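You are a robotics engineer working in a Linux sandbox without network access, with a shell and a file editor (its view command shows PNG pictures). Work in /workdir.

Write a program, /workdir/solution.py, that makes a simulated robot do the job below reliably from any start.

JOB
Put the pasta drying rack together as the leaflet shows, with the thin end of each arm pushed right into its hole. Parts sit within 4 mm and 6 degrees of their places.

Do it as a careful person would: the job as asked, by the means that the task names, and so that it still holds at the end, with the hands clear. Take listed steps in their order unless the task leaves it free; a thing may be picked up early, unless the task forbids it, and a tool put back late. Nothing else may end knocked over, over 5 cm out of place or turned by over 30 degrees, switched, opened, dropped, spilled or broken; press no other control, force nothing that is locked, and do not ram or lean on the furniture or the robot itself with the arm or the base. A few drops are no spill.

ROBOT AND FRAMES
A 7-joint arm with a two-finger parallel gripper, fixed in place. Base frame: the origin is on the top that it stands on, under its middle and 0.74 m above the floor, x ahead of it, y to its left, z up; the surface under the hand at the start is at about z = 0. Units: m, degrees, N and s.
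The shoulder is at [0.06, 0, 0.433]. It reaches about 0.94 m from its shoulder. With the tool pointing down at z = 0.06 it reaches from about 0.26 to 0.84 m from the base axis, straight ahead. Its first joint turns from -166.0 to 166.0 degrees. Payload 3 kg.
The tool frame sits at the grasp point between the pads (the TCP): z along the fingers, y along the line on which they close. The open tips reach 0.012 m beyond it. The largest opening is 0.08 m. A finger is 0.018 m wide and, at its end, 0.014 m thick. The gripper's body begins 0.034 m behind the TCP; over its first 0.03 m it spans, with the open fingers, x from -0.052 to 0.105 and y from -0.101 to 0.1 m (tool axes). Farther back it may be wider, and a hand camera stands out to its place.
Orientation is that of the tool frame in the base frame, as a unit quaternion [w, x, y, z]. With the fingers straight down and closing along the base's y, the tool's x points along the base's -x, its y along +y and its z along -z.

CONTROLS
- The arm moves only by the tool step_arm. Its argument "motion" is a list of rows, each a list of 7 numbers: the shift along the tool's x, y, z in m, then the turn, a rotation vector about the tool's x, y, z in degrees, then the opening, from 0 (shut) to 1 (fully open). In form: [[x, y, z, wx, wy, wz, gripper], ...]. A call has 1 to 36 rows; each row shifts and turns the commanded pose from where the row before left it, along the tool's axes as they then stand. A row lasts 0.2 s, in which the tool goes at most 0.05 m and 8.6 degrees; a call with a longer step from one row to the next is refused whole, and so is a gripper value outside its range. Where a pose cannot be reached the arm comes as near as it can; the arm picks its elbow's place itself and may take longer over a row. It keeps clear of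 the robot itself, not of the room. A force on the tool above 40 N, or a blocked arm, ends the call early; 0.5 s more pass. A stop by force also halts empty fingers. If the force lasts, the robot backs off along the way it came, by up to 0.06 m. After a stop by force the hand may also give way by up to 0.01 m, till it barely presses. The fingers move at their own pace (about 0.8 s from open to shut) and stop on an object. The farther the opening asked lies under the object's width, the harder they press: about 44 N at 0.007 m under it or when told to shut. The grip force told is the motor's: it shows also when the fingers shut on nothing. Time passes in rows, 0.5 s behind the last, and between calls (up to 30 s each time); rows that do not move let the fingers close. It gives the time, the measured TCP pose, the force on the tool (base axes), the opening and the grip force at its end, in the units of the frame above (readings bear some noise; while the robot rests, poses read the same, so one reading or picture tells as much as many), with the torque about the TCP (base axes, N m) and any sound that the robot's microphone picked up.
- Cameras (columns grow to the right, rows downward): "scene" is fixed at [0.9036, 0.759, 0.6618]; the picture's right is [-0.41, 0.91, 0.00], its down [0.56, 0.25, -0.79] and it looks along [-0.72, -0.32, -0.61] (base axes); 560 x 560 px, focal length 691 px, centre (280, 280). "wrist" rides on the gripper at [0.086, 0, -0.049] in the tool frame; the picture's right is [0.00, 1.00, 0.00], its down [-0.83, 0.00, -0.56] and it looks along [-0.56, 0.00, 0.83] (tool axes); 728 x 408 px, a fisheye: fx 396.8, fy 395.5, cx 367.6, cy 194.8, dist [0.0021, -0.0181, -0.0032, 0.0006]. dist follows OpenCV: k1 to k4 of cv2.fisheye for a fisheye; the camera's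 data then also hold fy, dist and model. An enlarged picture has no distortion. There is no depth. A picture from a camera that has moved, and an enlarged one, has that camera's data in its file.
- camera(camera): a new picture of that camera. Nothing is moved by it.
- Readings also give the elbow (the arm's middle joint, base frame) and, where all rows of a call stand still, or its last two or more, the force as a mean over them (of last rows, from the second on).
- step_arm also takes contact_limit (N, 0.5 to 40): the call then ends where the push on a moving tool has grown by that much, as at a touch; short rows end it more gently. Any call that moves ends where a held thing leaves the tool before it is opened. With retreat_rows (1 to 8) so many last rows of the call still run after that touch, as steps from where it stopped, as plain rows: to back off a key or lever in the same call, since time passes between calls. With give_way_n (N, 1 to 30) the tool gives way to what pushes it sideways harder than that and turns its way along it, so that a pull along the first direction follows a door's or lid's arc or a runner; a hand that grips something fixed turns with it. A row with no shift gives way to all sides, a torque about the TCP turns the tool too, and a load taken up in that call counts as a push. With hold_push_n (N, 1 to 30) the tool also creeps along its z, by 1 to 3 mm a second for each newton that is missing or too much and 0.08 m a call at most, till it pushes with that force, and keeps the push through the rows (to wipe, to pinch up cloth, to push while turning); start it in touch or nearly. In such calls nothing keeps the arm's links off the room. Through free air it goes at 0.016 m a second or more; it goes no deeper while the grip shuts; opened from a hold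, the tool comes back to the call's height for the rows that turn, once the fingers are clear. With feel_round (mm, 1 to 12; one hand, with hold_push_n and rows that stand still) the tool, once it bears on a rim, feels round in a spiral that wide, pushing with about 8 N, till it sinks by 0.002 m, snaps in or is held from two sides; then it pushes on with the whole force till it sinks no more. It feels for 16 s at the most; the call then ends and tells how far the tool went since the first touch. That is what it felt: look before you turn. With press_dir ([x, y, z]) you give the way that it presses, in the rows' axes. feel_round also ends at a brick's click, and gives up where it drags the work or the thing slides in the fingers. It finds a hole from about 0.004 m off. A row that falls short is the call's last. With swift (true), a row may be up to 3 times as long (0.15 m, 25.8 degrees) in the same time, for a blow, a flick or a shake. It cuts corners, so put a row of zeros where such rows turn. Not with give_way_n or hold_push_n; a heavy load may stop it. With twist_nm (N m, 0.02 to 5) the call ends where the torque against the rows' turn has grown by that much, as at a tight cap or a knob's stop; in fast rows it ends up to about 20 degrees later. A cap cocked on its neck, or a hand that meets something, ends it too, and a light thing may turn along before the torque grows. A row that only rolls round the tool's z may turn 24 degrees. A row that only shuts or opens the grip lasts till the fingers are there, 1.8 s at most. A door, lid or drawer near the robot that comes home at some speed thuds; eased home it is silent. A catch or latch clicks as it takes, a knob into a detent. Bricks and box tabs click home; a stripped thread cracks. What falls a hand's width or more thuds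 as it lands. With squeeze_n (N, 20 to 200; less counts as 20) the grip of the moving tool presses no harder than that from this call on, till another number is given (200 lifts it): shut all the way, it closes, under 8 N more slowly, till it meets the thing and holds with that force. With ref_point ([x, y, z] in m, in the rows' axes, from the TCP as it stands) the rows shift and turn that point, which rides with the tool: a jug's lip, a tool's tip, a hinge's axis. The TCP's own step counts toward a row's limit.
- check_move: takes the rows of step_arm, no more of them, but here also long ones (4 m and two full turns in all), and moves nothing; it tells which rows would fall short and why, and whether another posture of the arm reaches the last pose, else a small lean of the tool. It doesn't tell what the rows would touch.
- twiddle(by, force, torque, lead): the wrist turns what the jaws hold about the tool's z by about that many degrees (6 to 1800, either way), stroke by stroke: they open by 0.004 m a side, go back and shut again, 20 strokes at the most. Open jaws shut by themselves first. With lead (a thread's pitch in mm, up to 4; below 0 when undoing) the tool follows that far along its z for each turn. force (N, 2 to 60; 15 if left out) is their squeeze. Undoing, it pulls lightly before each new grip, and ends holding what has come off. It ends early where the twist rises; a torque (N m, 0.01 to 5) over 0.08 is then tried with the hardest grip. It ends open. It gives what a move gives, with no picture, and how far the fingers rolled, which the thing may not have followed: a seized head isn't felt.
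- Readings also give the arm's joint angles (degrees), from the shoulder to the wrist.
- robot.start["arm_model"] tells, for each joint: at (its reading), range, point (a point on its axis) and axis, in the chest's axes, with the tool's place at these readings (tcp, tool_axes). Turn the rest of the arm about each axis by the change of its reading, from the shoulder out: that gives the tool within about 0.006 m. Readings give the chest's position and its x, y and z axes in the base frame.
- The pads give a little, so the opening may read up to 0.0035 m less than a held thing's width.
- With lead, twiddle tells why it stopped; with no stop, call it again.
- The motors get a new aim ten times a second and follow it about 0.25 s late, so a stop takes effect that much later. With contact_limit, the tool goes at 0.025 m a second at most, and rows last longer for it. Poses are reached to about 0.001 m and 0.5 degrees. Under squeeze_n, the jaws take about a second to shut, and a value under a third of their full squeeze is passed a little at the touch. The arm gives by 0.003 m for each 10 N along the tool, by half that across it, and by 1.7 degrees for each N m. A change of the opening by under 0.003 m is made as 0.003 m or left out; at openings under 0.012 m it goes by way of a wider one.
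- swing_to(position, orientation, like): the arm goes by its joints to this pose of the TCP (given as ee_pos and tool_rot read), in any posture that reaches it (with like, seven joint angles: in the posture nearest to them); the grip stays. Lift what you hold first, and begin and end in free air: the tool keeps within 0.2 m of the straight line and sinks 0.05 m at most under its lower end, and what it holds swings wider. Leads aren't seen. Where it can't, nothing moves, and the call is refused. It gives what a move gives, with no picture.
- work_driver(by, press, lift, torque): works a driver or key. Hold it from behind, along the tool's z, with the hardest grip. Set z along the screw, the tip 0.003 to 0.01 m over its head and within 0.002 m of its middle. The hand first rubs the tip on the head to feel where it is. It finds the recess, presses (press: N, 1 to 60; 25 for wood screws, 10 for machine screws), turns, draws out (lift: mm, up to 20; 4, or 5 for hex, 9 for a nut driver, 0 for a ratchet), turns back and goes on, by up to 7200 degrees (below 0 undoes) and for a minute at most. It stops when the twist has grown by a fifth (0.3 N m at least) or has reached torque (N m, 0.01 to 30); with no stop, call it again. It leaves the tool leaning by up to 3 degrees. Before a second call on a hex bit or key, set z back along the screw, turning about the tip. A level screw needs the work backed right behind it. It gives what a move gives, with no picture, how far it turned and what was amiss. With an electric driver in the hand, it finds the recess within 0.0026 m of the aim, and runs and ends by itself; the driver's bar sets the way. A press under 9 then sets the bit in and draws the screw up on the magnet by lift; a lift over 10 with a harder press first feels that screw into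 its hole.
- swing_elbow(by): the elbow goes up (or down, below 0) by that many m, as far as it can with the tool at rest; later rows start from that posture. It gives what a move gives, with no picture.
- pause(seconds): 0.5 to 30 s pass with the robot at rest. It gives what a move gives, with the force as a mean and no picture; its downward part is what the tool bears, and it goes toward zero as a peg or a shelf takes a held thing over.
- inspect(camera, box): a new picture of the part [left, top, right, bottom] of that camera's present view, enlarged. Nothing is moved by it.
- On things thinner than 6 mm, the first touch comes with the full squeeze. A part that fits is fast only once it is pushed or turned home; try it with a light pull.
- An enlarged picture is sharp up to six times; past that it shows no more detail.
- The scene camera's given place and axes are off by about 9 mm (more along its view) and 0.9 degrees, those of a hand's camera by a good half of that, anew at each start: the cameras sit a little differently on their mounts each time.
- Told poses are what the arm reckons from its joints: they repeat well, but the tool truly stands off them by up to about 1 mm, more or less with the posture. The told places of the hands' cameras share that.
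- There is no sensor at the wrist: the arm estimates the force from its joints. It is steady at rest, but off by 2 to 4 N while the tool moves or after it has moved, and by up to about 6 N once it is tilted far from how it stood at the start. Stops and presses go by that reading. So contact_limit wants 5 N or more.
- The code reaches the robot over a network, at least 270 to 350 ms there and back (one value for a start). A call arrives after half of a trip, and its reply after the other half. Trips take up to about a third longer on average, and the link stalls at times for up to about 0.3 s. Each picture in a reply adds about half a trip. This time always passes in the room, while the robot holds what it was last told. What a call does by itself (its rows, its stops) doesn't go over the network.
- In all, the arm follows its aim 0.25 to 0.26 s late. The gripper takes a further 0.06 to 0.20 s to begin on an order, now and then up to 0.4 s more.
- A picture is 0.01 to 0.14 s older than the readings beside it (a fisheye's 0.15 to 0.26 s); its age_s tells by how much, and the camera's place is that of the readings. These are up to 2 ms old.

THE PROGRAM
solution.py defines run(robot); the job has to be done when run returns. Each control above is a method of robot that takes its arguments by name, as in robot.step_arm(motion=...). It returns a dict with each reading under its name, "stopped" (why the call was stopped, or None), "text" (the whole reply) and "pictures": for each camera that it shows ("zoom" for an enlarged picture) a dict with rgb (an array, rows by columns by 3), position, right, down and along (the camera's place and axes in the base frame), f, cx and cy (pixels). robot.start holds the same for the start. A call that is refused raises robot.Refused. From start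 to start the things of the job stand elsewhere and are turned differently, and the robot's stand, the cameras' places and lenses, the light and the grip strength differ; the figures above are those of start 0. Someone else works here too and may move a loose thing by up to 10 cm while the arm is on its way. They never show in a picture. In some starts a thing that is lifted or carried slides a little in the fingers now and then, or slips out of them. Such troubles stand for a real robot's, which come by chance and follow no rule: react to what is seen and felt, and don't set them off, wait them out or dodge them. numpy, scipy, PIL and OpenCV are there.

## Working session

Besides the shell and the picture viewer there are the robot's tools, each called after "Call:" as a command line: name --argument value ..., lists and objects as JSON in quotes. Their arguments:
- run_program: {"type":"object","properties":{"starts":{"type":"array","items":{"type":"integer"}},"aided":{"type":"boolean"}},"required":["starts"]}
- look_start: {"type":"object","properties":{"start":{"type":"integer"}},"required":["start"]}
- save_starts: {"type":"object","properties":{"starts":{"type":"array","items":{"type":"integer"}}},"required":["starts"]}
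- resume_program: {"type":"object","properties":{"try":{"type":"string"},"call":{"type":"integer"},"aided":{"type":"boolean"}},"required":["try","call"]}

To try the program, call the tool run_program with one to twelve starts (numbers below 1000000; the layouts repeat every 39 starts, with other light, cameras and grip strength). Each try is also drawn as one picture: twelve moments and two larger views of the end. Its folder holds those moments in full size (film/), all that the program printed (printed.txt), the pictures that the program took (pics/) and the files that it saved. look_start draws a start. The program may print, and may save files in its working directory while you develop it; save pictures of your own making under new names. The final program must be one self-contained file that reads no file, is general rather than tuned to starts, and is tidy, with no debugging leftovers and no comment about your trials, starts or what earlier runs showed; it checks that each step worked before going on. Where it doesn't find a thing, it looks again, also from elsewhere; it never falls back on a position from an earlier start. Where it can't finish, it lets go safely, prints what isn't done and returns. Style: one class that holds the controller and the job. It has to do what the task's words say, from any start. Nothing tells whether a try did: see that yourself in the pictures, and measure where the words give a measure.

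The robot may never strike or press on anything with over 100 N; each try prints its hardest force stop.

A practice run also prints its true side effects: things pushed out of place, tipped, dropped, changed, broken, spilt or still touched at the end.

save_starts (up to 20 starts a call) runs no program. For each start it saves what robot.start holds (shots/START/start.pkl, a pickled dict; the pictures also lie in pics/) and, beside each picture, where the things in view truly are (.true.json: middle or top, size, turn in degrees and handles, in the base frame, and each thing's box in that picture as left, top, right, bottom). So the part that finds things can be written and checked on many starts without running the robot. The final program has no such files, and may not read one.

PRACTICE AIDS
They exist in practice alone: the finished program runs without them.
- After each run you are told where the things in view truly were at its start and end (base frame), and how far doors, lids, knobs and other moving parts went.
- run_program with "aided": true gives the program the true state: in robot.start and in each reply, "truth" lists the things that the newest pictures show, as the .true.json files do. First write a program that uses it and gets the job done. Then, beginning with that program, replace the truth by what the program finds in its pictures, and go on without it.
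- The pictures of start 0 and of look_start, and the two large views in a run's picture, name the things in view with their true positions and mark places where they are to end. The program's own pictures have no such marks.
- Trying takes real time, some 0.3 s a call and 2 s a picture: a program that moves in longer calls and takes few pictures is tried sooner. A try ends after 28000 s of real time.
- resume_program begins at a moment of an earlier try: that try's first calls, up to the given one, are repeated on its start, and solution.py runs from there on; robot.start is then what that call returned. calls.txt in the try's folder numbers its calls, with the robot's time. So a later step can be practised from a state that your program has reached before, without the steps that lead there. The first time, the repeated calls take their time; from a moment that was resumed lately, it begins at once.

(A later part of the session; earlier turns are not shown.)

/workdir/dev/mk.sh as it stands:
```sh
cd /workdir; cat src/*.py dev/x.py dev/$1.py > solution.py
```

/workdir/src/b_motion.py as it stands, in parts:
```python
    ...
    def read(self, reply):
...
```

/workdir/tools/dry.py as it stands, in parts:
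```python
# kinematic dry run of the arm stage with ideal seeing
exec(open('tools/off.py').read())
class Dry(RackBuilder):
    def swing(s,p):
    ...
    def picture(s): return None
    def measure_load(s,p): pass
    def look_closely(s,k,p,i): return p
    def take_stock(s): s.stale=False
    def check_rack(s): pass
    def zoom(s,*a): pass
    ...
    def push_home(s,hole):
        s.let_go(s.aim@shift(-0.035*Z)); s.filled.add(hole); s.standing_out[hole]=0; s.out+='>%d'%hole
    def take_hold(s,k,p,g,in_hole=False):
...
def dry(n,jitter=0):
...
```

```bash
cd /workdir && cat src/g_job.py; cat dev/x.py dev/full.py; cat tools/off.py
```

```text
    # ---- The post and the head ----

    def press_on(self, seat, pokes):
        """Lowers the held part onto its seat, trying at each of the offsets. Returns whether it came to bear there."""
        for x, y in pokes:
            target = self.carrying(seat @ shift(x, y, 0))
            self.glide(shift(0.036 * Z) @ target, 0.01)
            self.glide(shift(-0.012 * Z) @ target, 0.002, contact_limit=9)
            if -0.009 < self.tool[2, 3] - target[2, 3] < 0.011:
                self.glide(shift(Z * (self.tool[2, 3] - self.aim[2, 3])) @ self.aim, 0.002)
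                return True
            self.glide(shift(0.036 * Z) @ target, 0.01)
        self.glide(shift(0.07 * Z) @ target, 0.01)
        return False

    def over_seat(self, seats):
        """Carries the held part over the handiest of several equal seats, and returns that."""
        strokes = [[shift(rise * Z) @ self.carrying(seat) for rise in (0.075, 0.035, 0)] for seat in seats]
        number = self.go(strokes, [0] * len(seats), opening=OPENINGS[self.held[0]])
        if number is None:
            raise RuntimeError(f"The {self.held[0]} can't be brought to its place.")
        return seats[number]

    def centre_camera(self):
        """The pads centre what they hold, so an offset that shows there is the camera's. Far views stay as they are."""
        aside = 1.25 * self.held[1][1, 3]
        self.mount = self.mount @ nudge([-aside, 0, 0, 0, aside / 0.35, 0])

    def feel_end(self, seat):
        """Touches the foot beside its socket to learn where the held post ends, which the camera can't see."""
        target = self.carrying(shift(Z * TENON) @ seat @ shift(0.02, 0, 0))
        self.glide(shift(0.03 * Z) @ target, 0.01)
        if self.glide(shift(-0.035 * Z) @ target, 0.002, contact_limit=9):
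            raise RuntimeError("The post doesn't reach down to the foot.")
        self.held = 'post', self.held[1] @ shift(Z * (self.tool[2, 3] - target[2, 3]))
        self.glide(shift(0.012 * Z) @ self.aim, 0.006)

    def mount_post(self):
        """Step 2: the post goes into the foot."""
        foot, taken = self.parts['foot'], self.held
        if self.view(middle_of('foot', foot), 0.28, 0):
            picture = self.picture()
            self.check_load(picture)
            self.centre_camera()
            self.held = taken
            foot, support = self.fit_lying('foot', [foot], [picture], 0.003)
            if support < 0.6:
                raise RuntimeError("The foot isn't where it was.")
            self.parts['foot'] = foot
        seat = self.over_seat([self.home('post') @ turn(Z, 90 * k) @ turn(X, 180) for k in range(4)])
        self.check_load(self.zoom(apply(self.tool @ self.held[1], [-0.02 * Z, 0.07 * Z]), 0.02))
        slid = np.linalg.norm(apply(self.held[1], POST_REACH * Z) - apply(taken[1], POST_REACH * Z)) > 0.004
        self.held = ('post', self.squared(*self.held)) if slid else taken
        self.feel_end(seat)
        if not self.press_on(seat, POKES):
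            raise RuntimeError("The post didn't go into the foot.")
        self.leave_on_rack()

    def leave_on_rack(self):
        """Lets go of the post or the head and looks whether it stays."""
        kind = self.held[0]
        self.fixed.add(kind)
        self.parts[kind] = self.home(kind)
        self.let_go(self.aim @ shift(-0.055 * Z))
        self.check_rack()
        if kind not in self.fixed:
            raise RuntimeError(f"The {kind} didn't stay in its place.")

    def mount_head(self):
        """Step 3: the head goes onto the post. Its square socket fits one way in two."""
        for pokes, twist in itertools.product((POKES[:1], POKES[:5]), (0, 45)):
            seat = self.over_seat([self.home('head') @ turn(Z, 90 * k + twist) for k in range(4)])
            picture = self.picture()
            self.check_load(picture)
            post, support = self.measure_post(picture)
            if support < 0.5:
                raise RuntimeError("The post isn't where it was.")
            lean = apply(post, Z * POST_REACH) - apply(self.home('post'), Z * POST_REACH)
            if self.press_on(shift(lean * [1, 1, 0]) @ seat, pokes):
                self.leave_on_rack()
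                return
        raise RuntimeError("The head didn't go onto the post.")

    # ---- The arms ----

    @staticmethod
    def open_holes(filled):
        """Steps 4 and 5: the holes square to the foot's sides come before the diagonal ones."""
        return [hole for hole in range(0, 8, 2) if hole not in filled] or [h for h in range(8) if h not in filled]

    def follow_head(self, picture, hole=None):
        """Measures where the head now leans to."""
        head, support = self.measure_head(picture, hole)
        if support < 0.6:
            raise RuntimeError("The head isn't where it was.")
        self.parts['head'] = head

    def face_picture(self, hole):
        return self.zoom(apply(self.seat(hole), [(0, 0.024, -0.035), (0, -0.024, -0.035), (0.01, 0, 0.01)]), 0.003)

    def insertion(self, hole, roll, grip):
        """The tool's poses with an arm's tip over the head, drawn back, before the hole, just in, further and past home."""
        return [shift(rise * Z) @ self.seat(hole, ENTRY_SLOPE, PIN - depth) @ turn(Z, roll) @ np.linalg.inv(grip)
                for depth, rise in ((0.042, 0.03), (-0.01, 0.03), (-0.007, 0), (0.007, 0), (0.011, 0), (PIN + 0.007, 0))]

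    def mount_arm(self):
        """The held arm goes into a hole, unless it has swung in the fingers so that another way is needed."""
        options, grip = list(itertools.product(self.open_holes(self.filled), ROLLS)), self.held[1]
        number = self.go([self.insertion(hole, roll, grip) for hole, roll in options],
                         [abs(roll) / 25 + 10 * (hole != self.next_hole) for hole, roll in options],
                         opening=OPENINGS['arm'], loaded=3)
        if number is None:
            self.next_hole = None
            return
        hole, roll = options[number]
        for rise in (0, -0.001, 0.001):
            picture = self.zoom(np.vstack([apply(self.parts['head'], SHAPES['head'][0]), self.tool[:3, 3]]), 0.006)
            if not self.measure_load(picture) or self.held[1][2, 2] < -0.5:
                self.held = 'hanging arm', np.eye(4)
                self.glide(self.insertion(hole, roll, grip)[1])
                raise RuntimeError('The arm has swung down in the fingers.')
            if gap(grip, self.held[1])[1] > 6:
                return
            self.follow_head(picture)
            if self.enter(hole, roll, rise):
                self.push_home(hole)
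                return
        raise RuntimeError("The arm didn't find its hole.")

    def eased(self, target, rise):
        """Poses that go to the target and there ease the held arm up and down, so that its pin doesn't bind."""
        return between(self.aim, target, 0.002, 1) + [shift(rise * share * Z) @ target
                                                     for share in (0.5, 1, 1, 0.5, 0, -0.5, -1, -1, -0.5, 0)]

    def pin_depth(self, hole):
        """How far the held arm's pin is in a hole, wherever it has pushed the head; 0 if that doesn't show."""
        head, support = self.measure_head(self.face_picture(hole), hole)
        seat = head @ np.linalg.inv(self.parts['head']) @ self.seat(hole)
        return (np.linalg.inv(seat) @ self.tool @ self.held[1])[2, 3] + PIN if support > 0.6 else 0

    def enter(self, hole, roll, rise):
        """From over the head, sets the held arm's pin in a hole. Returns whether it went in, and else goes back.

        A pin that rests on the rim tips the post through its play, and the hole rises with that. A pin
        that the head follows on the way back is in after all.
        """
        over, back, before, just_in, further, _ = shift(rise * Z) @ self.insertion(hole, roll, self.held[1])
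        self.run_rows(between(self.aim, back, 0.015, 4) + between(back, before, 0.01, 4) + [before])
        for target, enough in ((just_in, 0.0035), (shift(0.0015 * Z) @ further, 0.0035), (before, 0.001)):
            self.run_rows(self.eased(target, 0.0015), contact_limit=9)
            if self.pin_depth(hole) > enough:
                return True
        self.run_rows(between(self.aim, back, 0.01, 4) + between(back, over, 0.015, 4) + [over])
        return False

    def twist(self):
        """How far the head is turned in its play."""
        return heading((np.linalg.inv(self.home('head')) @ self.parts['head'])[:3, 0])

    def push_home(self, hole):
        """Pushes the held arm in till the post has given all it can, eases the post back, lets go and looks."""
        head = self.parts['head']
        untwist = head @ turn(Z, np.clip(-self.twist(), -2.5, 2.5)) @ np.linalg.inv(head)
        seat = untwist @ self.seat(hole, ENTRY_SLOPE)
        inward = unit(seat[:3, 2] * [1, 1, 0])
        pivot = apply(self.parts['foot'], Z * FOOT_HEIGHT) + POST_HALF * inward
        lean = np.degrees((head - self.home('head'))[:3, 3] @ inward / (head[2, 3] - pivot[2]))
        home = self.carrying(axes(seat[:3, 3], (self.tool @ self.held[1])[:3, 0], seat[:3, 2]))

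        def leaning(angle):
            tilt = turn(np.cross(Z, inward), angle - np.clip(lean - 0.5, 0, 1))
            return shift(pivot) @ tilt @ shift(-pivot) @ home

        for angle, rise in ((1.3, 0.001), (1.9, 0.0015), (2.3, 0.002)):
            self.run_rows(self.eased(leaning(angle), rise), contact_limit=9)
            if self.pin_depth(hole) > PIN - SEATED:
                self.glide(leaning(0.6), 0.001)
                break
        away = self.aim @ shift(-0.035 * Z)
        overhang = ((away @ self.wrist @ self.mount)[:3, 3] - seat[:3, 3]) @ inward + PIN
        self.let_go(shift(-inward * np.clip(overhang - 0.006, 0, 0.025)) @ away)
        self.filled.add(hole)
        picture = self.face_picture(hole)
        self.follow_head(picture, hole)
        seen, support = self.measure_arm(picture, hole)
        if support < 0.6:
            raise RuntimeError("The arm didn't stay in its hole.")
        self.seating[hole] = seen

    def push_again(self, hole):
        """Takes hold of an arm that stands out of its hole or points aside, and pushes it home."""
        out, yaw = self.seating.pop(hole)
        arm = self.seat(hole, -SAG * out, out) @ swivel(yaw)
        self.filled.remove(hole)
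        self.move_part('arm', None, arm)
        if not (self.take_hold('arm', arm, self.grips('arm'), in_hole=True) and self.held):
            raise RuntimeError("An arm on the rack can't be reached.")
        self.push_home(hole)

    def onward_costs(self, grips, strokes):
        """For each of several strokes of an arm, how awkward it is with each of the grips."""
        held = np.array([self.squared('arm', np.linalg.inv(on)) for _, on, _ in grips])
        _, samples, groups = np.unique(held[:, 0].round(2), True, True, axis=0)
        costs = np.full((len(strokes), len(samples)), np.inf)
        strokes = [stroke @ grip for stroke in np.array(strokes) for grip in np.linalg.inv(held[samples])]
        for number, _, cost in self.choose(strokes, [0] * len(strokes), OPENINGS['arm'], loaded=0)[::-1]:
            costs.flat[number] = cost
        return costs[:, groups]

    def hole_costs(self, grips):
        """For each empty hole, how awkward it is to put an arm in with each of the grips."""
        filled, costs = self.filled, {}
        for hole in set(range(8)) - filled:
            self.filled = filled | {0, 2, 4, 6} if hole % 2 else filled
            by_roll = self.onward_costs(grips, [self.insertion(hole, roll, np.eye(4)) for roll in ROLLS])
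            costs[hole] = (by_roll + np.abs(ROLLS)[:, None] / 25).min(0)
        self.filled = filled
        return costs

    def ways_to_take(self, arms, grips):
        """For each lying arm the grips that reach it: their numbers, their costs and which holes' arms would bar them."""
        strokes = np.array([[arm @ above, arm @ on] for arm in arms for above, on, _ in grips])
        ranked = self.choose(strokes, [cost for *_, cost in grips] * len(arms), OPENINGS['arm'], 0.0015, loaded=0)
        if not ranked:
            return [(np.zeros(0, int), np.zeros(0), np.zeros((0, 8), bool))] * len(arms)
        numbers, first, costs = map(np.array, zip(*ranked))
        postures = np.vstack([first, self.solve(strokes[numbers, 1], first, 6, 0.05)[0]])
        room = [self.clearance(postures, OPENINGS['arm'], False, self.boxes([('arm', self.seat(hole))]))
                for hole in range(8)]
        barred = np.reshape(room, (8, 2, -1)).min(1).T < 0.014
        which, numbers = np.divmod(numbers, len(grips))
        return [(numbers[which == k], costs[which == k], barred[which == k]) for k in range(len(arms))]

    def schedule(self, grips, hole_costs):
        """Orders the loose arms and the holes so that the rack bars the way to as few arms as can be.

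        Returns (arm, hole, whether the arm has first to be laid elsewhere) for each.
        """
        ways = [self.ways_to_take([arm], grips)[0] for arm in self.loose_arms]

        @functools.cache
        def step_cost(arm, hole, filled):
            numbers, costs, barred = ways[arm]
            costs = (costs + hole_costs[hole][numbers])[~barred[:, list(filled)].any(1)]
            return costs.min(initial=RELAY_COST)

        @functools.cache
        def best(arms, filled):
            plans = []
            for arm, hole in itertools.product(arms, self.open_holes(filled)):
                cost, (rest_cost, rest) = step_cost(arm, hole, filled), best(arms - {arm}, filled | {hole})
                plans.append((cost + rest_cost, [(arm, hole, cost == RELAY_COST)] + rest))
            return min(plans, default=(0, []))

        plan = best(frozenset(range(len(ways))), frozenset(self.filled))[1]
        return [(self.loose_arms[arm], hole, barred) for arm, hole, barred in plan]

    def fetch_arm(self):
        """Picks up the next arm, or first one that couldn't be taken in its turn and has to be laid elsewhere."""
        def pick(arm, grips, onward):
            grips = [(above, on, cost + more) for (above, on, cost), more in zip(grips, onward) if more < np.inf]
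            return grips and self.pick('arm', arm, grips)

        grips, any_grips = self.grips('arm'), self.grips('arm', any_way=True)
        hole_costs = self.hole_costs(grips)
        plan = self.schedule(grips, hole_costs)
        self.next_hole = None
        spots = self.free_spots() if any(barred for *_, barred in plan) else []
        if spots:
            costs = self.onward_costs(any_grips, [[shift(0.05 * Z) @ spot, shift(0.008 * Z) @ spot] for spot, _ in spots])
            costs = (costs + [[cost] for _, cost in spots]).min(0)
            if any(pick(arm, any_grips, costs) for arm, _, barred in plan if barred):
                return
        for arm, hole, _ in plan:
            self.next_hole = hole if hole in self.open_holes(self.filled) else plan[0][1]
            if pick(arm, grips, hole_costs[self.next_hole]):
                return
        raise RuntimeError('No loose arm can be taken.')

    # ---- The job ----

    def advance(self):
        """Does the next piece of the job. Returns whether the rack is complete."""
        if self.stale and not (self.held and self.held[0] != 'arm'):
            self.take_stock()
        if self.held and (self.stale or self.misfits > 2 or not self.mountable()):
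            self.set_aside()
        elif self.held:
            self.misfits += 1
            {'post': self.mount_post, 'head': self.mount_head, 'arm': self.mount_arm}[self.held[0]]()
        elif 'head' not in self.fixed:
            kind = 'head' if 'post' in self.fixed else 'post'
            if kind not in self.parts or not self.pick(kind, self.parts[kind], self.grips(kind)):
                raise RuntimeError(f"The {kind} can't be taken.")
        elif self.unseated():
            self.push_again(self.unseated()[0])
        elif len(self.filled) < 8:
            self.fetch_arm()
        else:
            return self.finish()
        return False

    def unseated(self):
        return [hole for hole, (out, _) in self.seating.items() if out > SEATED]

    def finish(self):
        """Looks the whole rack over and straightens the arm that has crept farthest. Returns whether all was right."""
        self.check_rack()
        if len(self.filled) < 8:
            raise RuntimeError('An arm has left its hole.')
        if self.unseated():
            return False
        aside, hole = max((max(abs(yaw), abs(0.8 * yaw + self.twist())), hole)
                          for hole, (_, yaw) in self.seating.items())
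        if aside < STRAIGHT or self.straightened == 6:
            return True
        self.straightened += 1
        self.push_again(hole)
        return False

    def mountable(self):
        """Whether the held part is the one that is due, and held so that it can go in."""
        kind, grip = self.held
        if kind == 'arm':
            return 'head' in self.fixed and self.next_hole is not None and np.linalg.norm(grip[:3, 3]) > 0.03
        return kind == 'post' or 'post' in self.fixed

    def give_up(self):
        """Lays down what is held, draws back and tells what is left to do."""
        try:
            if self.held:
                self.set_aside()
            if self.board is not None:
                self.view(self.board[:3, 3], 0.5, 0)
        except RuntimeError as setback:
            print(setback)
        if self.held:
            self.glide(shift(-self.aim[2, 3] * Z) @ self.aim, 0.005, contact_limit=6)
            self.let_go(self.aim @ shift(-0.05 * Z))
        left = [f'the {kind} is not in place' for kind in ('post', 'head') if kind not in self.fixed]
        seated = len(self.seating) - len(self.unseated())
        print('Not done:', ', '.join(left + [f'{8 - seated} of the 8 arms are not seen right in their holes']) + '.')

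    def build(self):
        """Works on till the rack is complete or many tries in a row have brought it no further."""
        furthest = tries = 0
        while tries < 40:
            try:
                if self.advance():
                    print('The rack is put together.')
                    return
                tries += 1
            except RuntimeError as setback:
                print(setback)
                self.stale = True
                tries += 3
            if len(self.fixed) + len(self.filled) > furthest:
                furthest, tries = len(self.fixed) + len(self.filled), 0
        self.give_up()


def run(robot):
    RackBuilder(robot).build()

import pickle, time, traceback, io
np.set_printoptions(precision=2,suppress=True,linewidth=160)
inv=np.linalg.inv
def six(a,b):
    d=inv(a)@b; return np.r_[d[:3,3]*1e3,Rotation.from_matrix(d[:3,:3]).as_rotvec(degrees=True)]
class Wrap:
    def __init__(s,r,base=0): s.r=r; s.n=base; s.start=r.start; s.Refused=r.Refused; s.refused=[]; s.truth=[]
    def __getattr__(s,k):
        f=getattr(s.r,k)
        def g(**a):
            s.n+=1
            try: r=f(**a); s.truth.append((s.n,k,[(t['name'],t['centre'],t.get('yaw')) for t in r.get('truth',[]) if t['name'].startswith('rack')])) if isinstance(r,dict) and r.get('truth') else 0; return r
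            except s.Refused as e: s.n-=1; s.refused.append((s.n,str(e)[:300])); raise
        return g
class Dev(RackBuilder):
    def __init__(s,robot,state=None):
        s.log=[]; s.states={}; s.t=0; s.lines=[]
        if state is None: super().__init__(Wrap(robot)); s.first=robot.start['arm_model'],robot.start['chest position']
        else:
            s.__dict__.update(state); s.robot=Wrap(robot,state['ncall']); s.log=[]; s.states={}; s.lines=[]
            if 'seating' not in state: s.seating={h:(o,0) for h,o in s.standing_out.items()}; s.straightened=0
    def say(s,*a): s.lines.append('[%d %.0fs p%d] '%(s.robot.n,s.t,len(s.log))+' '.join(str(x) for x in a))
    def keep(s,p,mounted=True):
        p=super().keep(p,mounted); q={k:v for k,v in p.items() if k not in('smooth','rgb')}; q['jpg']=cv2.imencode('.png',p['rgb'])[1]; q['call']=s.robot.n; q['mount']=getattr(s,'mount',np.eye(4)); s.log.append(q); return p
    def read(s,r):
        s.t=r['time']; snd=[l for l in r.get('text','').splitlines() if 'sound' in l or 'hear' in l]
        if r.get('stopped') or snd: s.say('   stop',(r.get('stopped') or '')[:70],'z %.1f'%(r['ee_pos'][2]*1e3),'F',r['ft_force'],'w',r['grip_width'],snd or '')
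        return super().read(r)
    def best_fit(s,kind,guesses,pictures,reach,spread,boxes=()):
        r=super().best_fit(kind,guesses,pictures,reach,spread,boxes)
        import sys; who=sys._getframe(1).f_code.co_name
        if who=='fit_lying': who=sys._getframe(2).f_code.co_name
        if r[0] is None or who=='measure_head' and reach>0.001: s.second=False; return r
        if who=='measure_head' and not s.second: s.second=True; return r
        if r[1]>0.45 and who!='spot' or who not in('spot','measure_arm'): s.log[-1].setdefault('fits',[]).append((kind,r[0],r[1]))
        if who not in('spot','measure_arm'): s.say('   fit',who,kind,'%.2f'%r[1],six(guesses[0],r[0]).round(1))
        return r
    def measure_arm(s,p,h):
        r=super().measure_arm(p,h)
        if r[1]>0.4 or h in s.filled: s.say('   arm',h,'out %.1f yaw %.1f sup %.2f twist %.1f'%(r[0][0]*1e3,r[0][1],r[1],s.twist()))
        return r
    def shoulder_gap(s,p,h):
        import sys
        r=super().shoulder_gap(p,h)
        if sys._getframe(1).f_code.co_name!='measure_arm': s.say('   gap',h,'%.1f'%(r*1e3))
        return r
    def pin_depth(s,h):
        r=super().pin_depth(h); s.say('   depth %.1f'%(r*1e3),'tip vs rest',(inv(s.seat(h))@s.tool@s.held[1])[:3,3].round(4)*1e3); return r
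    def schedule(s,*a):
        r=super().schedule(*a); s.say('   plan',*['%s>%d%s'%(apply(inv(s.board),middle_of('arm',x))[:2].round(2),h,'*'*int(b)) for x,h,b in r]); return r
    def snapshot(s):
        s.ncall=s.robot.n; s.states[s.ncall]=pickle.dumps({k:v for k,v in s.__dict__.items() if k not in('robot','log','states','lines')})
    def advance(s):
        s.snapshot()
        try: return super().advance()
        except RuntimeError as e: s.say('SETBACK',e); print('[%d]'%s.robot.n,end=' '); raise
    def save(s):
        s.snapshot(); pickle.dump(s.robot.truth,open('truth.pkl','wb')); pickle.dump(s.log,open('log.pkl','wb')); pickle.dump(s.states,open('states.pkl','wb')); open('trace.txt','w').write('\n'.join(s.lines+['REFUSED %s %s'%r for r in s.robot.refused])+'\n')
def traced(name):
    def f(s,*a,**k):
        s.say(name,*[x for x in a if isinstance(x,(str,int))]); t=time.process_time()
        r=getattr(RackBuilder,name)(s,*a,**k)
        if name=='take_stock': s.say('   stock',list(s.parts),len(s.loose_arms),'fixed',s.fixed,s.filled,'mount',six(np.eye(4),s.mount).round(1))
        if name=='take_hold': s.say('   held',r,s.width,s.held and six(np.eye(4),s.held[1]).round(0),apply(inv(s.board),middle_of(a[0],a[1])).round(3))
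        if name=='feel_end': s.say('   grip',six(np.eye(4),s.held[1]).round(1))
        if name=='enter': s.say('   entered',r)
        return r
    setattr(Dev,name,f)
for n in 'take_stock take_hold set_aside mount_post mount_head mount_arm push_home push_again shed check_rack give_up press_on enter feel_end'.split():
    if hasattr(RackBuilder,n): traced(n)
def resume(robot,run,call):
    import glob
    return Dev(robot,pickle.loads(pickle.load(open(glob.glob('/workdir/runs/%s/states.pkl'%run)[0],'rb'))[call]))
def drive(b,f=None):
    try: (f or b.build)()
    except Exception: print(traceback.format_exc()[-1200:])
    finally: b.save(); print("refused",[n for n,_ in b.robot.refused],"calls",b.robot.n,'time',b.t,'cpu %.0f'%time.process_time())
def tr(b,label=''):
    r=b.robot.camera(camera='scene'); b.scene=r['pictures']['scene']; T=r['truth']
    f=[t for t in T if t['name']=='rack foot'][0]; c=np.array(f['centre']); out=[]
    for t in T:
        if t['name'] in('rack head','rack arm') and t['centre'][2]>0.1:
            v=np.array(t['centre'])-c; out.append('%s r%.1f@%.0f z%.0f %s'%(t['name'][5],np.hypot(*v[:2])*1e3,heading(v),t['centre'][2]*1e3,t['foot_top_z'] if 'arm' in t['name'] else t['yaw']))
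    print(label,*out)
def szoom(b,P,size):
    c=b.scene; v=np.array(P)-c['position']; z=v@c['along']; u=v@c['right']/z*c['f']+c['cx']+14; w=v@c['down']/z*c['f']+c['cy']; h=size/2/z*c['f']
    u=np.clip(u,h,560-h); w=np.clip(w,h,560-h); b.keep(b.robot.inspect(camera='scene',box=[float(x) for x in(u-h,w-h,u+h,w+h)])['pictures']['zoom'])
_rr=RackBuilder.run_rows
def run_rows(s,poses,**o):
    r=_rr(s,poses,**o)
    if getattr(Dev,'VERB',0): s.say('      rows',len(poses),r,'err',six(poses[-1],s.tool).round(1))
    return r
Dev.run_rows=run_rows
_sw=RackBuilder.swing
def swing(s,p):
    n=len(s.robot.refused); q=s.joints.copy(); r=_sw(s,p)
    if len(s.robot.refused)>n: s.say('   refusedswing',np.degrees(q).round(),np.degrees(p).round(),s.tool[:3,3].round(3),s.forward(p[None])[0][0][:3,3].round(3))
    if getattr(Dev,'VERB',0): s.say('      swing',r,'err',six(s.aim,s.tool).round(1))
    return r
Dev.swing=swing
def run(robot): drive(Dev(robot))
# offline helpers: load the solution's pieces, make a builder with true poses
import glob, pickle, json, numpy as np, time, sys
src=''.join(open(f).read() for f in sorted(glob.glob('/workdir/src/*.py')))
exec(compile(src,'sol','exec'),globals())
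np.set_printoptions(precision=3,suppress=True,linewidth=160)
class Fake:
    class Refused(Exception): pass
    def __init__(s,n): s.start=pickle.load(open(f'/workdir/shots/{n}/start.pkl','rb'))
def hd(deg): return np.array([np.cos(np.radians(deg)),np.sin(np.radians(deg)),0])
def truth(n):
    T=json.load(open(f'/workdir/shots/{n}/pics/000_scene.true.json'))['things']
    g=lambda k:[t for t in T if t['name']=='rack '+k]
    arms=g('arm'); C=np.array([a['centre'] for a in arms]); ex=unit(C[7]-C[3]); ey=np.cross(Z,ex)
    board=axes(C.mean(0)*[1,1,0]+0.045*ey,ex,Z)
    f,p,h=g('foot')[0],g('post')[0],g('head')[0]
    parts=dict(foot=axes(np.r_[f['centre'][:2],0.012],hd(f['yaw']),Z),post=axes(np.array(p['centre']),Z,hd(p['yaw']+90)),head=axes(np.r_[h['centre'][:2],0.012],hd(h['yaw']),Z))
    return board,parts,[axes(c+ey*ARM_LENGTH/2,Z,ey) for c in C]
def builder(n):
    b=RackBuilder(Fake(n)); b.board,b.parts,b.loose_arms=truth(n); return b
def logs(b,run,n):
    L=pickle.load(open(f'/workdir/runs/{run:03d}_start{n}/log.pkl','rb')); out=[]
    for p in L:
        q=b.keep(p); q['width']=p.get('width',0.08); out.append(q)
    return out
def six(a,b):
    d=np.linalg.inv(a)@b; return np.r_[d[:3,3]*1e3,Rotation.from_matrix(d[:3,:3]).as_rotvec(degrees=True)]
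inv=np.linalg.inv
def load(run):
    d=glob.glob('/workdir/runs/%s*'%run)[0]; L=pickle.load(open(d+'/log.pkl','rb')); S=pickle.load(open(d+'/states.pkl','rb'))
    for p in L:
        p['rgb']=cv2.imdecode(p['jpg'],1); p['smooth']=cv2.GaussianBlur(p['rgb'].astype(np.float32),(0,0),0.8)
    def at(call):
        b=RackBuilder.__new__(RackBuilder); b.__dict__.update(pickle.loads(S[max([c for c in S if c<=call] or [min(S)])])); return b
    return L,at
def draw(b,p,fits,size=None):
    im=p['rgb'][...,::-1].copy(); im=np.clip(im*(200/np.percentile(im,95)),0,255).astype(np.uint8); k=1
    if size: k=size/im.shape[0]; im=cv2.resize(im,None,fx=k,fy=k,interpolation=cv2.INTER_AREA)
    for kind,place,*_ in fits:
        pts,n,_=b.outline(p,kind,place); P=apply(place,pts); ok=b.in_sight(dict(p,load=None if p['load'] and p['load'][0]==kind else p['load']),P)
        px=(b.project(p,apply(inv(b.eye(p)),P))+0.5)*k-0.5
        for q,o in zip(px,ok):
            if np.abs(q).max()<5000: cv2.circle(im,tuple(np.round(q).astype(int).tolist()),1 if o else 0,((0,255,0) if kind!='arm' else (255,80,0)) if o else (0,0,255),-1)
    return im
def montage(ims,cols,f='out/a.png'):
    h=max(i.shape[0] for i in ims); w=max(i.shape[1] for i in ims); rows=-(-len(ims)//cols); M=np.zeros((rows*h,cols*w,3),np.uint8)
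    for k,i in enumerate(ims): M[k//cols*h:k//cols*h+i.shape[0],k%cols*w:k%cols*w+i.shape[1]]=i
    cv2.imwrite(f,M)
_load=load
def load(run):
    L,at0=_load(run)
    def at(call):
        b=at0(call)
        for k,v in dict(not_seen=[],failed_grips=[],cloth=CLOTH_BOXES).items(): b.__dict__.setdefault(k,v)
        if isinstance(b.bare,list) and b.bare: b.bare=np.max(b.bare,axis=0)
        return b
    return L,at
def ends(b,a): return apply(inv(b.board)@a,[0*Z,-ARM_LENGTH*Z]).round(3).tolist()
```

```bash
cd /workdir && python - <<'E'
import re
s=open('tools/dry.py').read()
s=s.replace("s.standing_out[hole]=0","s.seating[hole]=(0,0)").replace("def measure_load(s,p): pass","def measure_load(s,p): return True").replace("exec(open('tools/off.py').read())","exec(open('tools/off.py').read())\nimport contextlib").replace("def check_rack(s): pass","def check_rack(s): return True")
open('tools/dry.py','w').write(s)
E
ls shots | tr '\n' ' '; echo; export OMP_NUM_THREADS=1 OPENBLAS_NUM_THREADS=1; (timeout 560 python tools/dry.py 0 $(seq 0 19) > out/dry_a.txt 2>&1 &) ; timeout 560 python tools/dry.py 0 $(seq 20 38) > out/dry_b.txt 2>&1; sleep 5; cat out/dry_a.txt out/dry_b.txt | cut -c1-220
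```

```text
0 1 10 11 12 13 14 15 16 17 18 19 2 20 21 22 23 24 25 26 27 28 29 3 30 31 32 33 34 35 36 37 38 39 4 5 6 7 8 9 
0 8  (28,-4)~[13,-30,0] (-14,-4)>0 (14,-4)>2 (19,-4)>6 (23,-4)>4 (-18,-4)>5 (-23,-4)>7 (-28,-4)>1 (13,-29)>3 76s
1 8  (27,-4)~[23,-30,180] (-14,-4)>2 (14,-4)>4 (18,-4)>6 (23,-4)>0 (-18,-4)>5 (-23,-4)>1 (-27,-4)>3 (22,-29)>7 70s
2 8  (28,-4)~[13,-30,0] (-14,-4)>2 (19,-4)>4 (23,-4)>6 (14,-4)>0 (-19,-4)>3 (-23,-4)>5 (-28,-4)>1 (13,-29)>7 76s
3 8  (28,-4)~[13,-34,0] (-14,-4)>2 (14,-4)>4 (23,-4)>6 (19,-4)>0 (-19,-4)>3 (-23,-4)>5 (-27,-4)>1 (13,-34)>7 67s
4 8  (-14,-4)>4 (-19,-4)>2 (-28,-4)>6 (-23,-4)>0 (14,-4)>1 (19,-4)>5 (23,-4)>7 (28,-4)>3 29s
5 8  (-23,-4)~[27,-30,180] (-28,-4)~[4,-30,0] (14,-4)~[22,-25,0] (-14,-4)>4 (18,-4)>6 (23,-4)>2 (27,-4)>0 (4,-29)>1 (-19,-4)>5 (27,-29)>3 (22,-25)>7 104s
6 8  (28,-4)~[13,-30,0] (-14,-4)>4 (14,-4)>2 (23,-4)>6 (18,-4)>0 (13,-29)>1 (-18,-4)>7 (-23,-4)>3 (-28,-4)>5 92s
7 8  (19,-4)>2 (23,-4)>4 (28,-4)>6 (14,-4)>0 (-14,-4)>5 (-19,-4)>1 (-23,-4)>3 (-28,-4)>7 41s
20 8  (-23,-4)~[13,-30,0] (-28,-4)~[13,-34,0] (-14,-4)>2 (-19,-4)>6 (19,-4)>4 (14,-4)>0 (23,-4)>5 (28,-4)>1 (13,-29)>3 (13,-34)>7 82s
21 8  (14,-4)~[18,-30,135] (28,-4)~[5,-34,180] (-19,-4)>2 (-14,-4)>6 (19,-4)>4 (23,-4)>0 (-23,-4)>1 (18,-29)>3 (4,-34)>5 (-27,-4)>7 87s
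22 8  (28,-4)~[22,-30,0] (-14,-4)>4 (14,-4)>2 (23,-4)>6 (19,-4)>0 (-19,-4)>7 (-28,-4)>5 (-23,-4)>3 (22,-29)>1 70s
23 8  (28,-4)~[4,-34,0] (14,-4)>2 (23,-4)>6 (-14,-4)>4 (19,-4)>0 (-19,-4)>5 (-23,-4)>3 (-28,-4)>1 (4,-34)>7 72s
24 8  (-14,-4)>2 (-23,-4)>4 (18,-4)>6 (14,-4)>0 (-18,-4)>1 (-28,-4)>5 (23,-4)>7 (27,-4)>3 33s
25 8  (14,-4)>2 (18,-4)>6 (-14,-4)>0 (-19,-4)>4 (-23,-4)>1 (-27,-4)>5 (23,-4)>3 (27,-4)>7 28s
26 8  (-23,-4)~[9,-30,0] (-28,-4)~[0,-34,0] (14,-4)~[-9,-25,0] (28,-4)~[22,-34,0] (-14,-4)>2 (-19,-4)>6 (23,-4)>0 (19,-4)>4 (8,-29)>3 (0,-34)>5 (-9,-25)>7 (22,-34)>1 140s
```

```bash
cd /workdir && export OMP_NUM_THREADS=1 OPENBLAS_NUM_THREADS=1; pkill -f dry.py; (nohup nice python tools/dry.py 0 $(seq 8 19) $(seq 27 38) > out/dry_c.txt 2>&1 &); sh dev/mk.sh full; cp -r src bak/src_039
```

```text
(no output)
```

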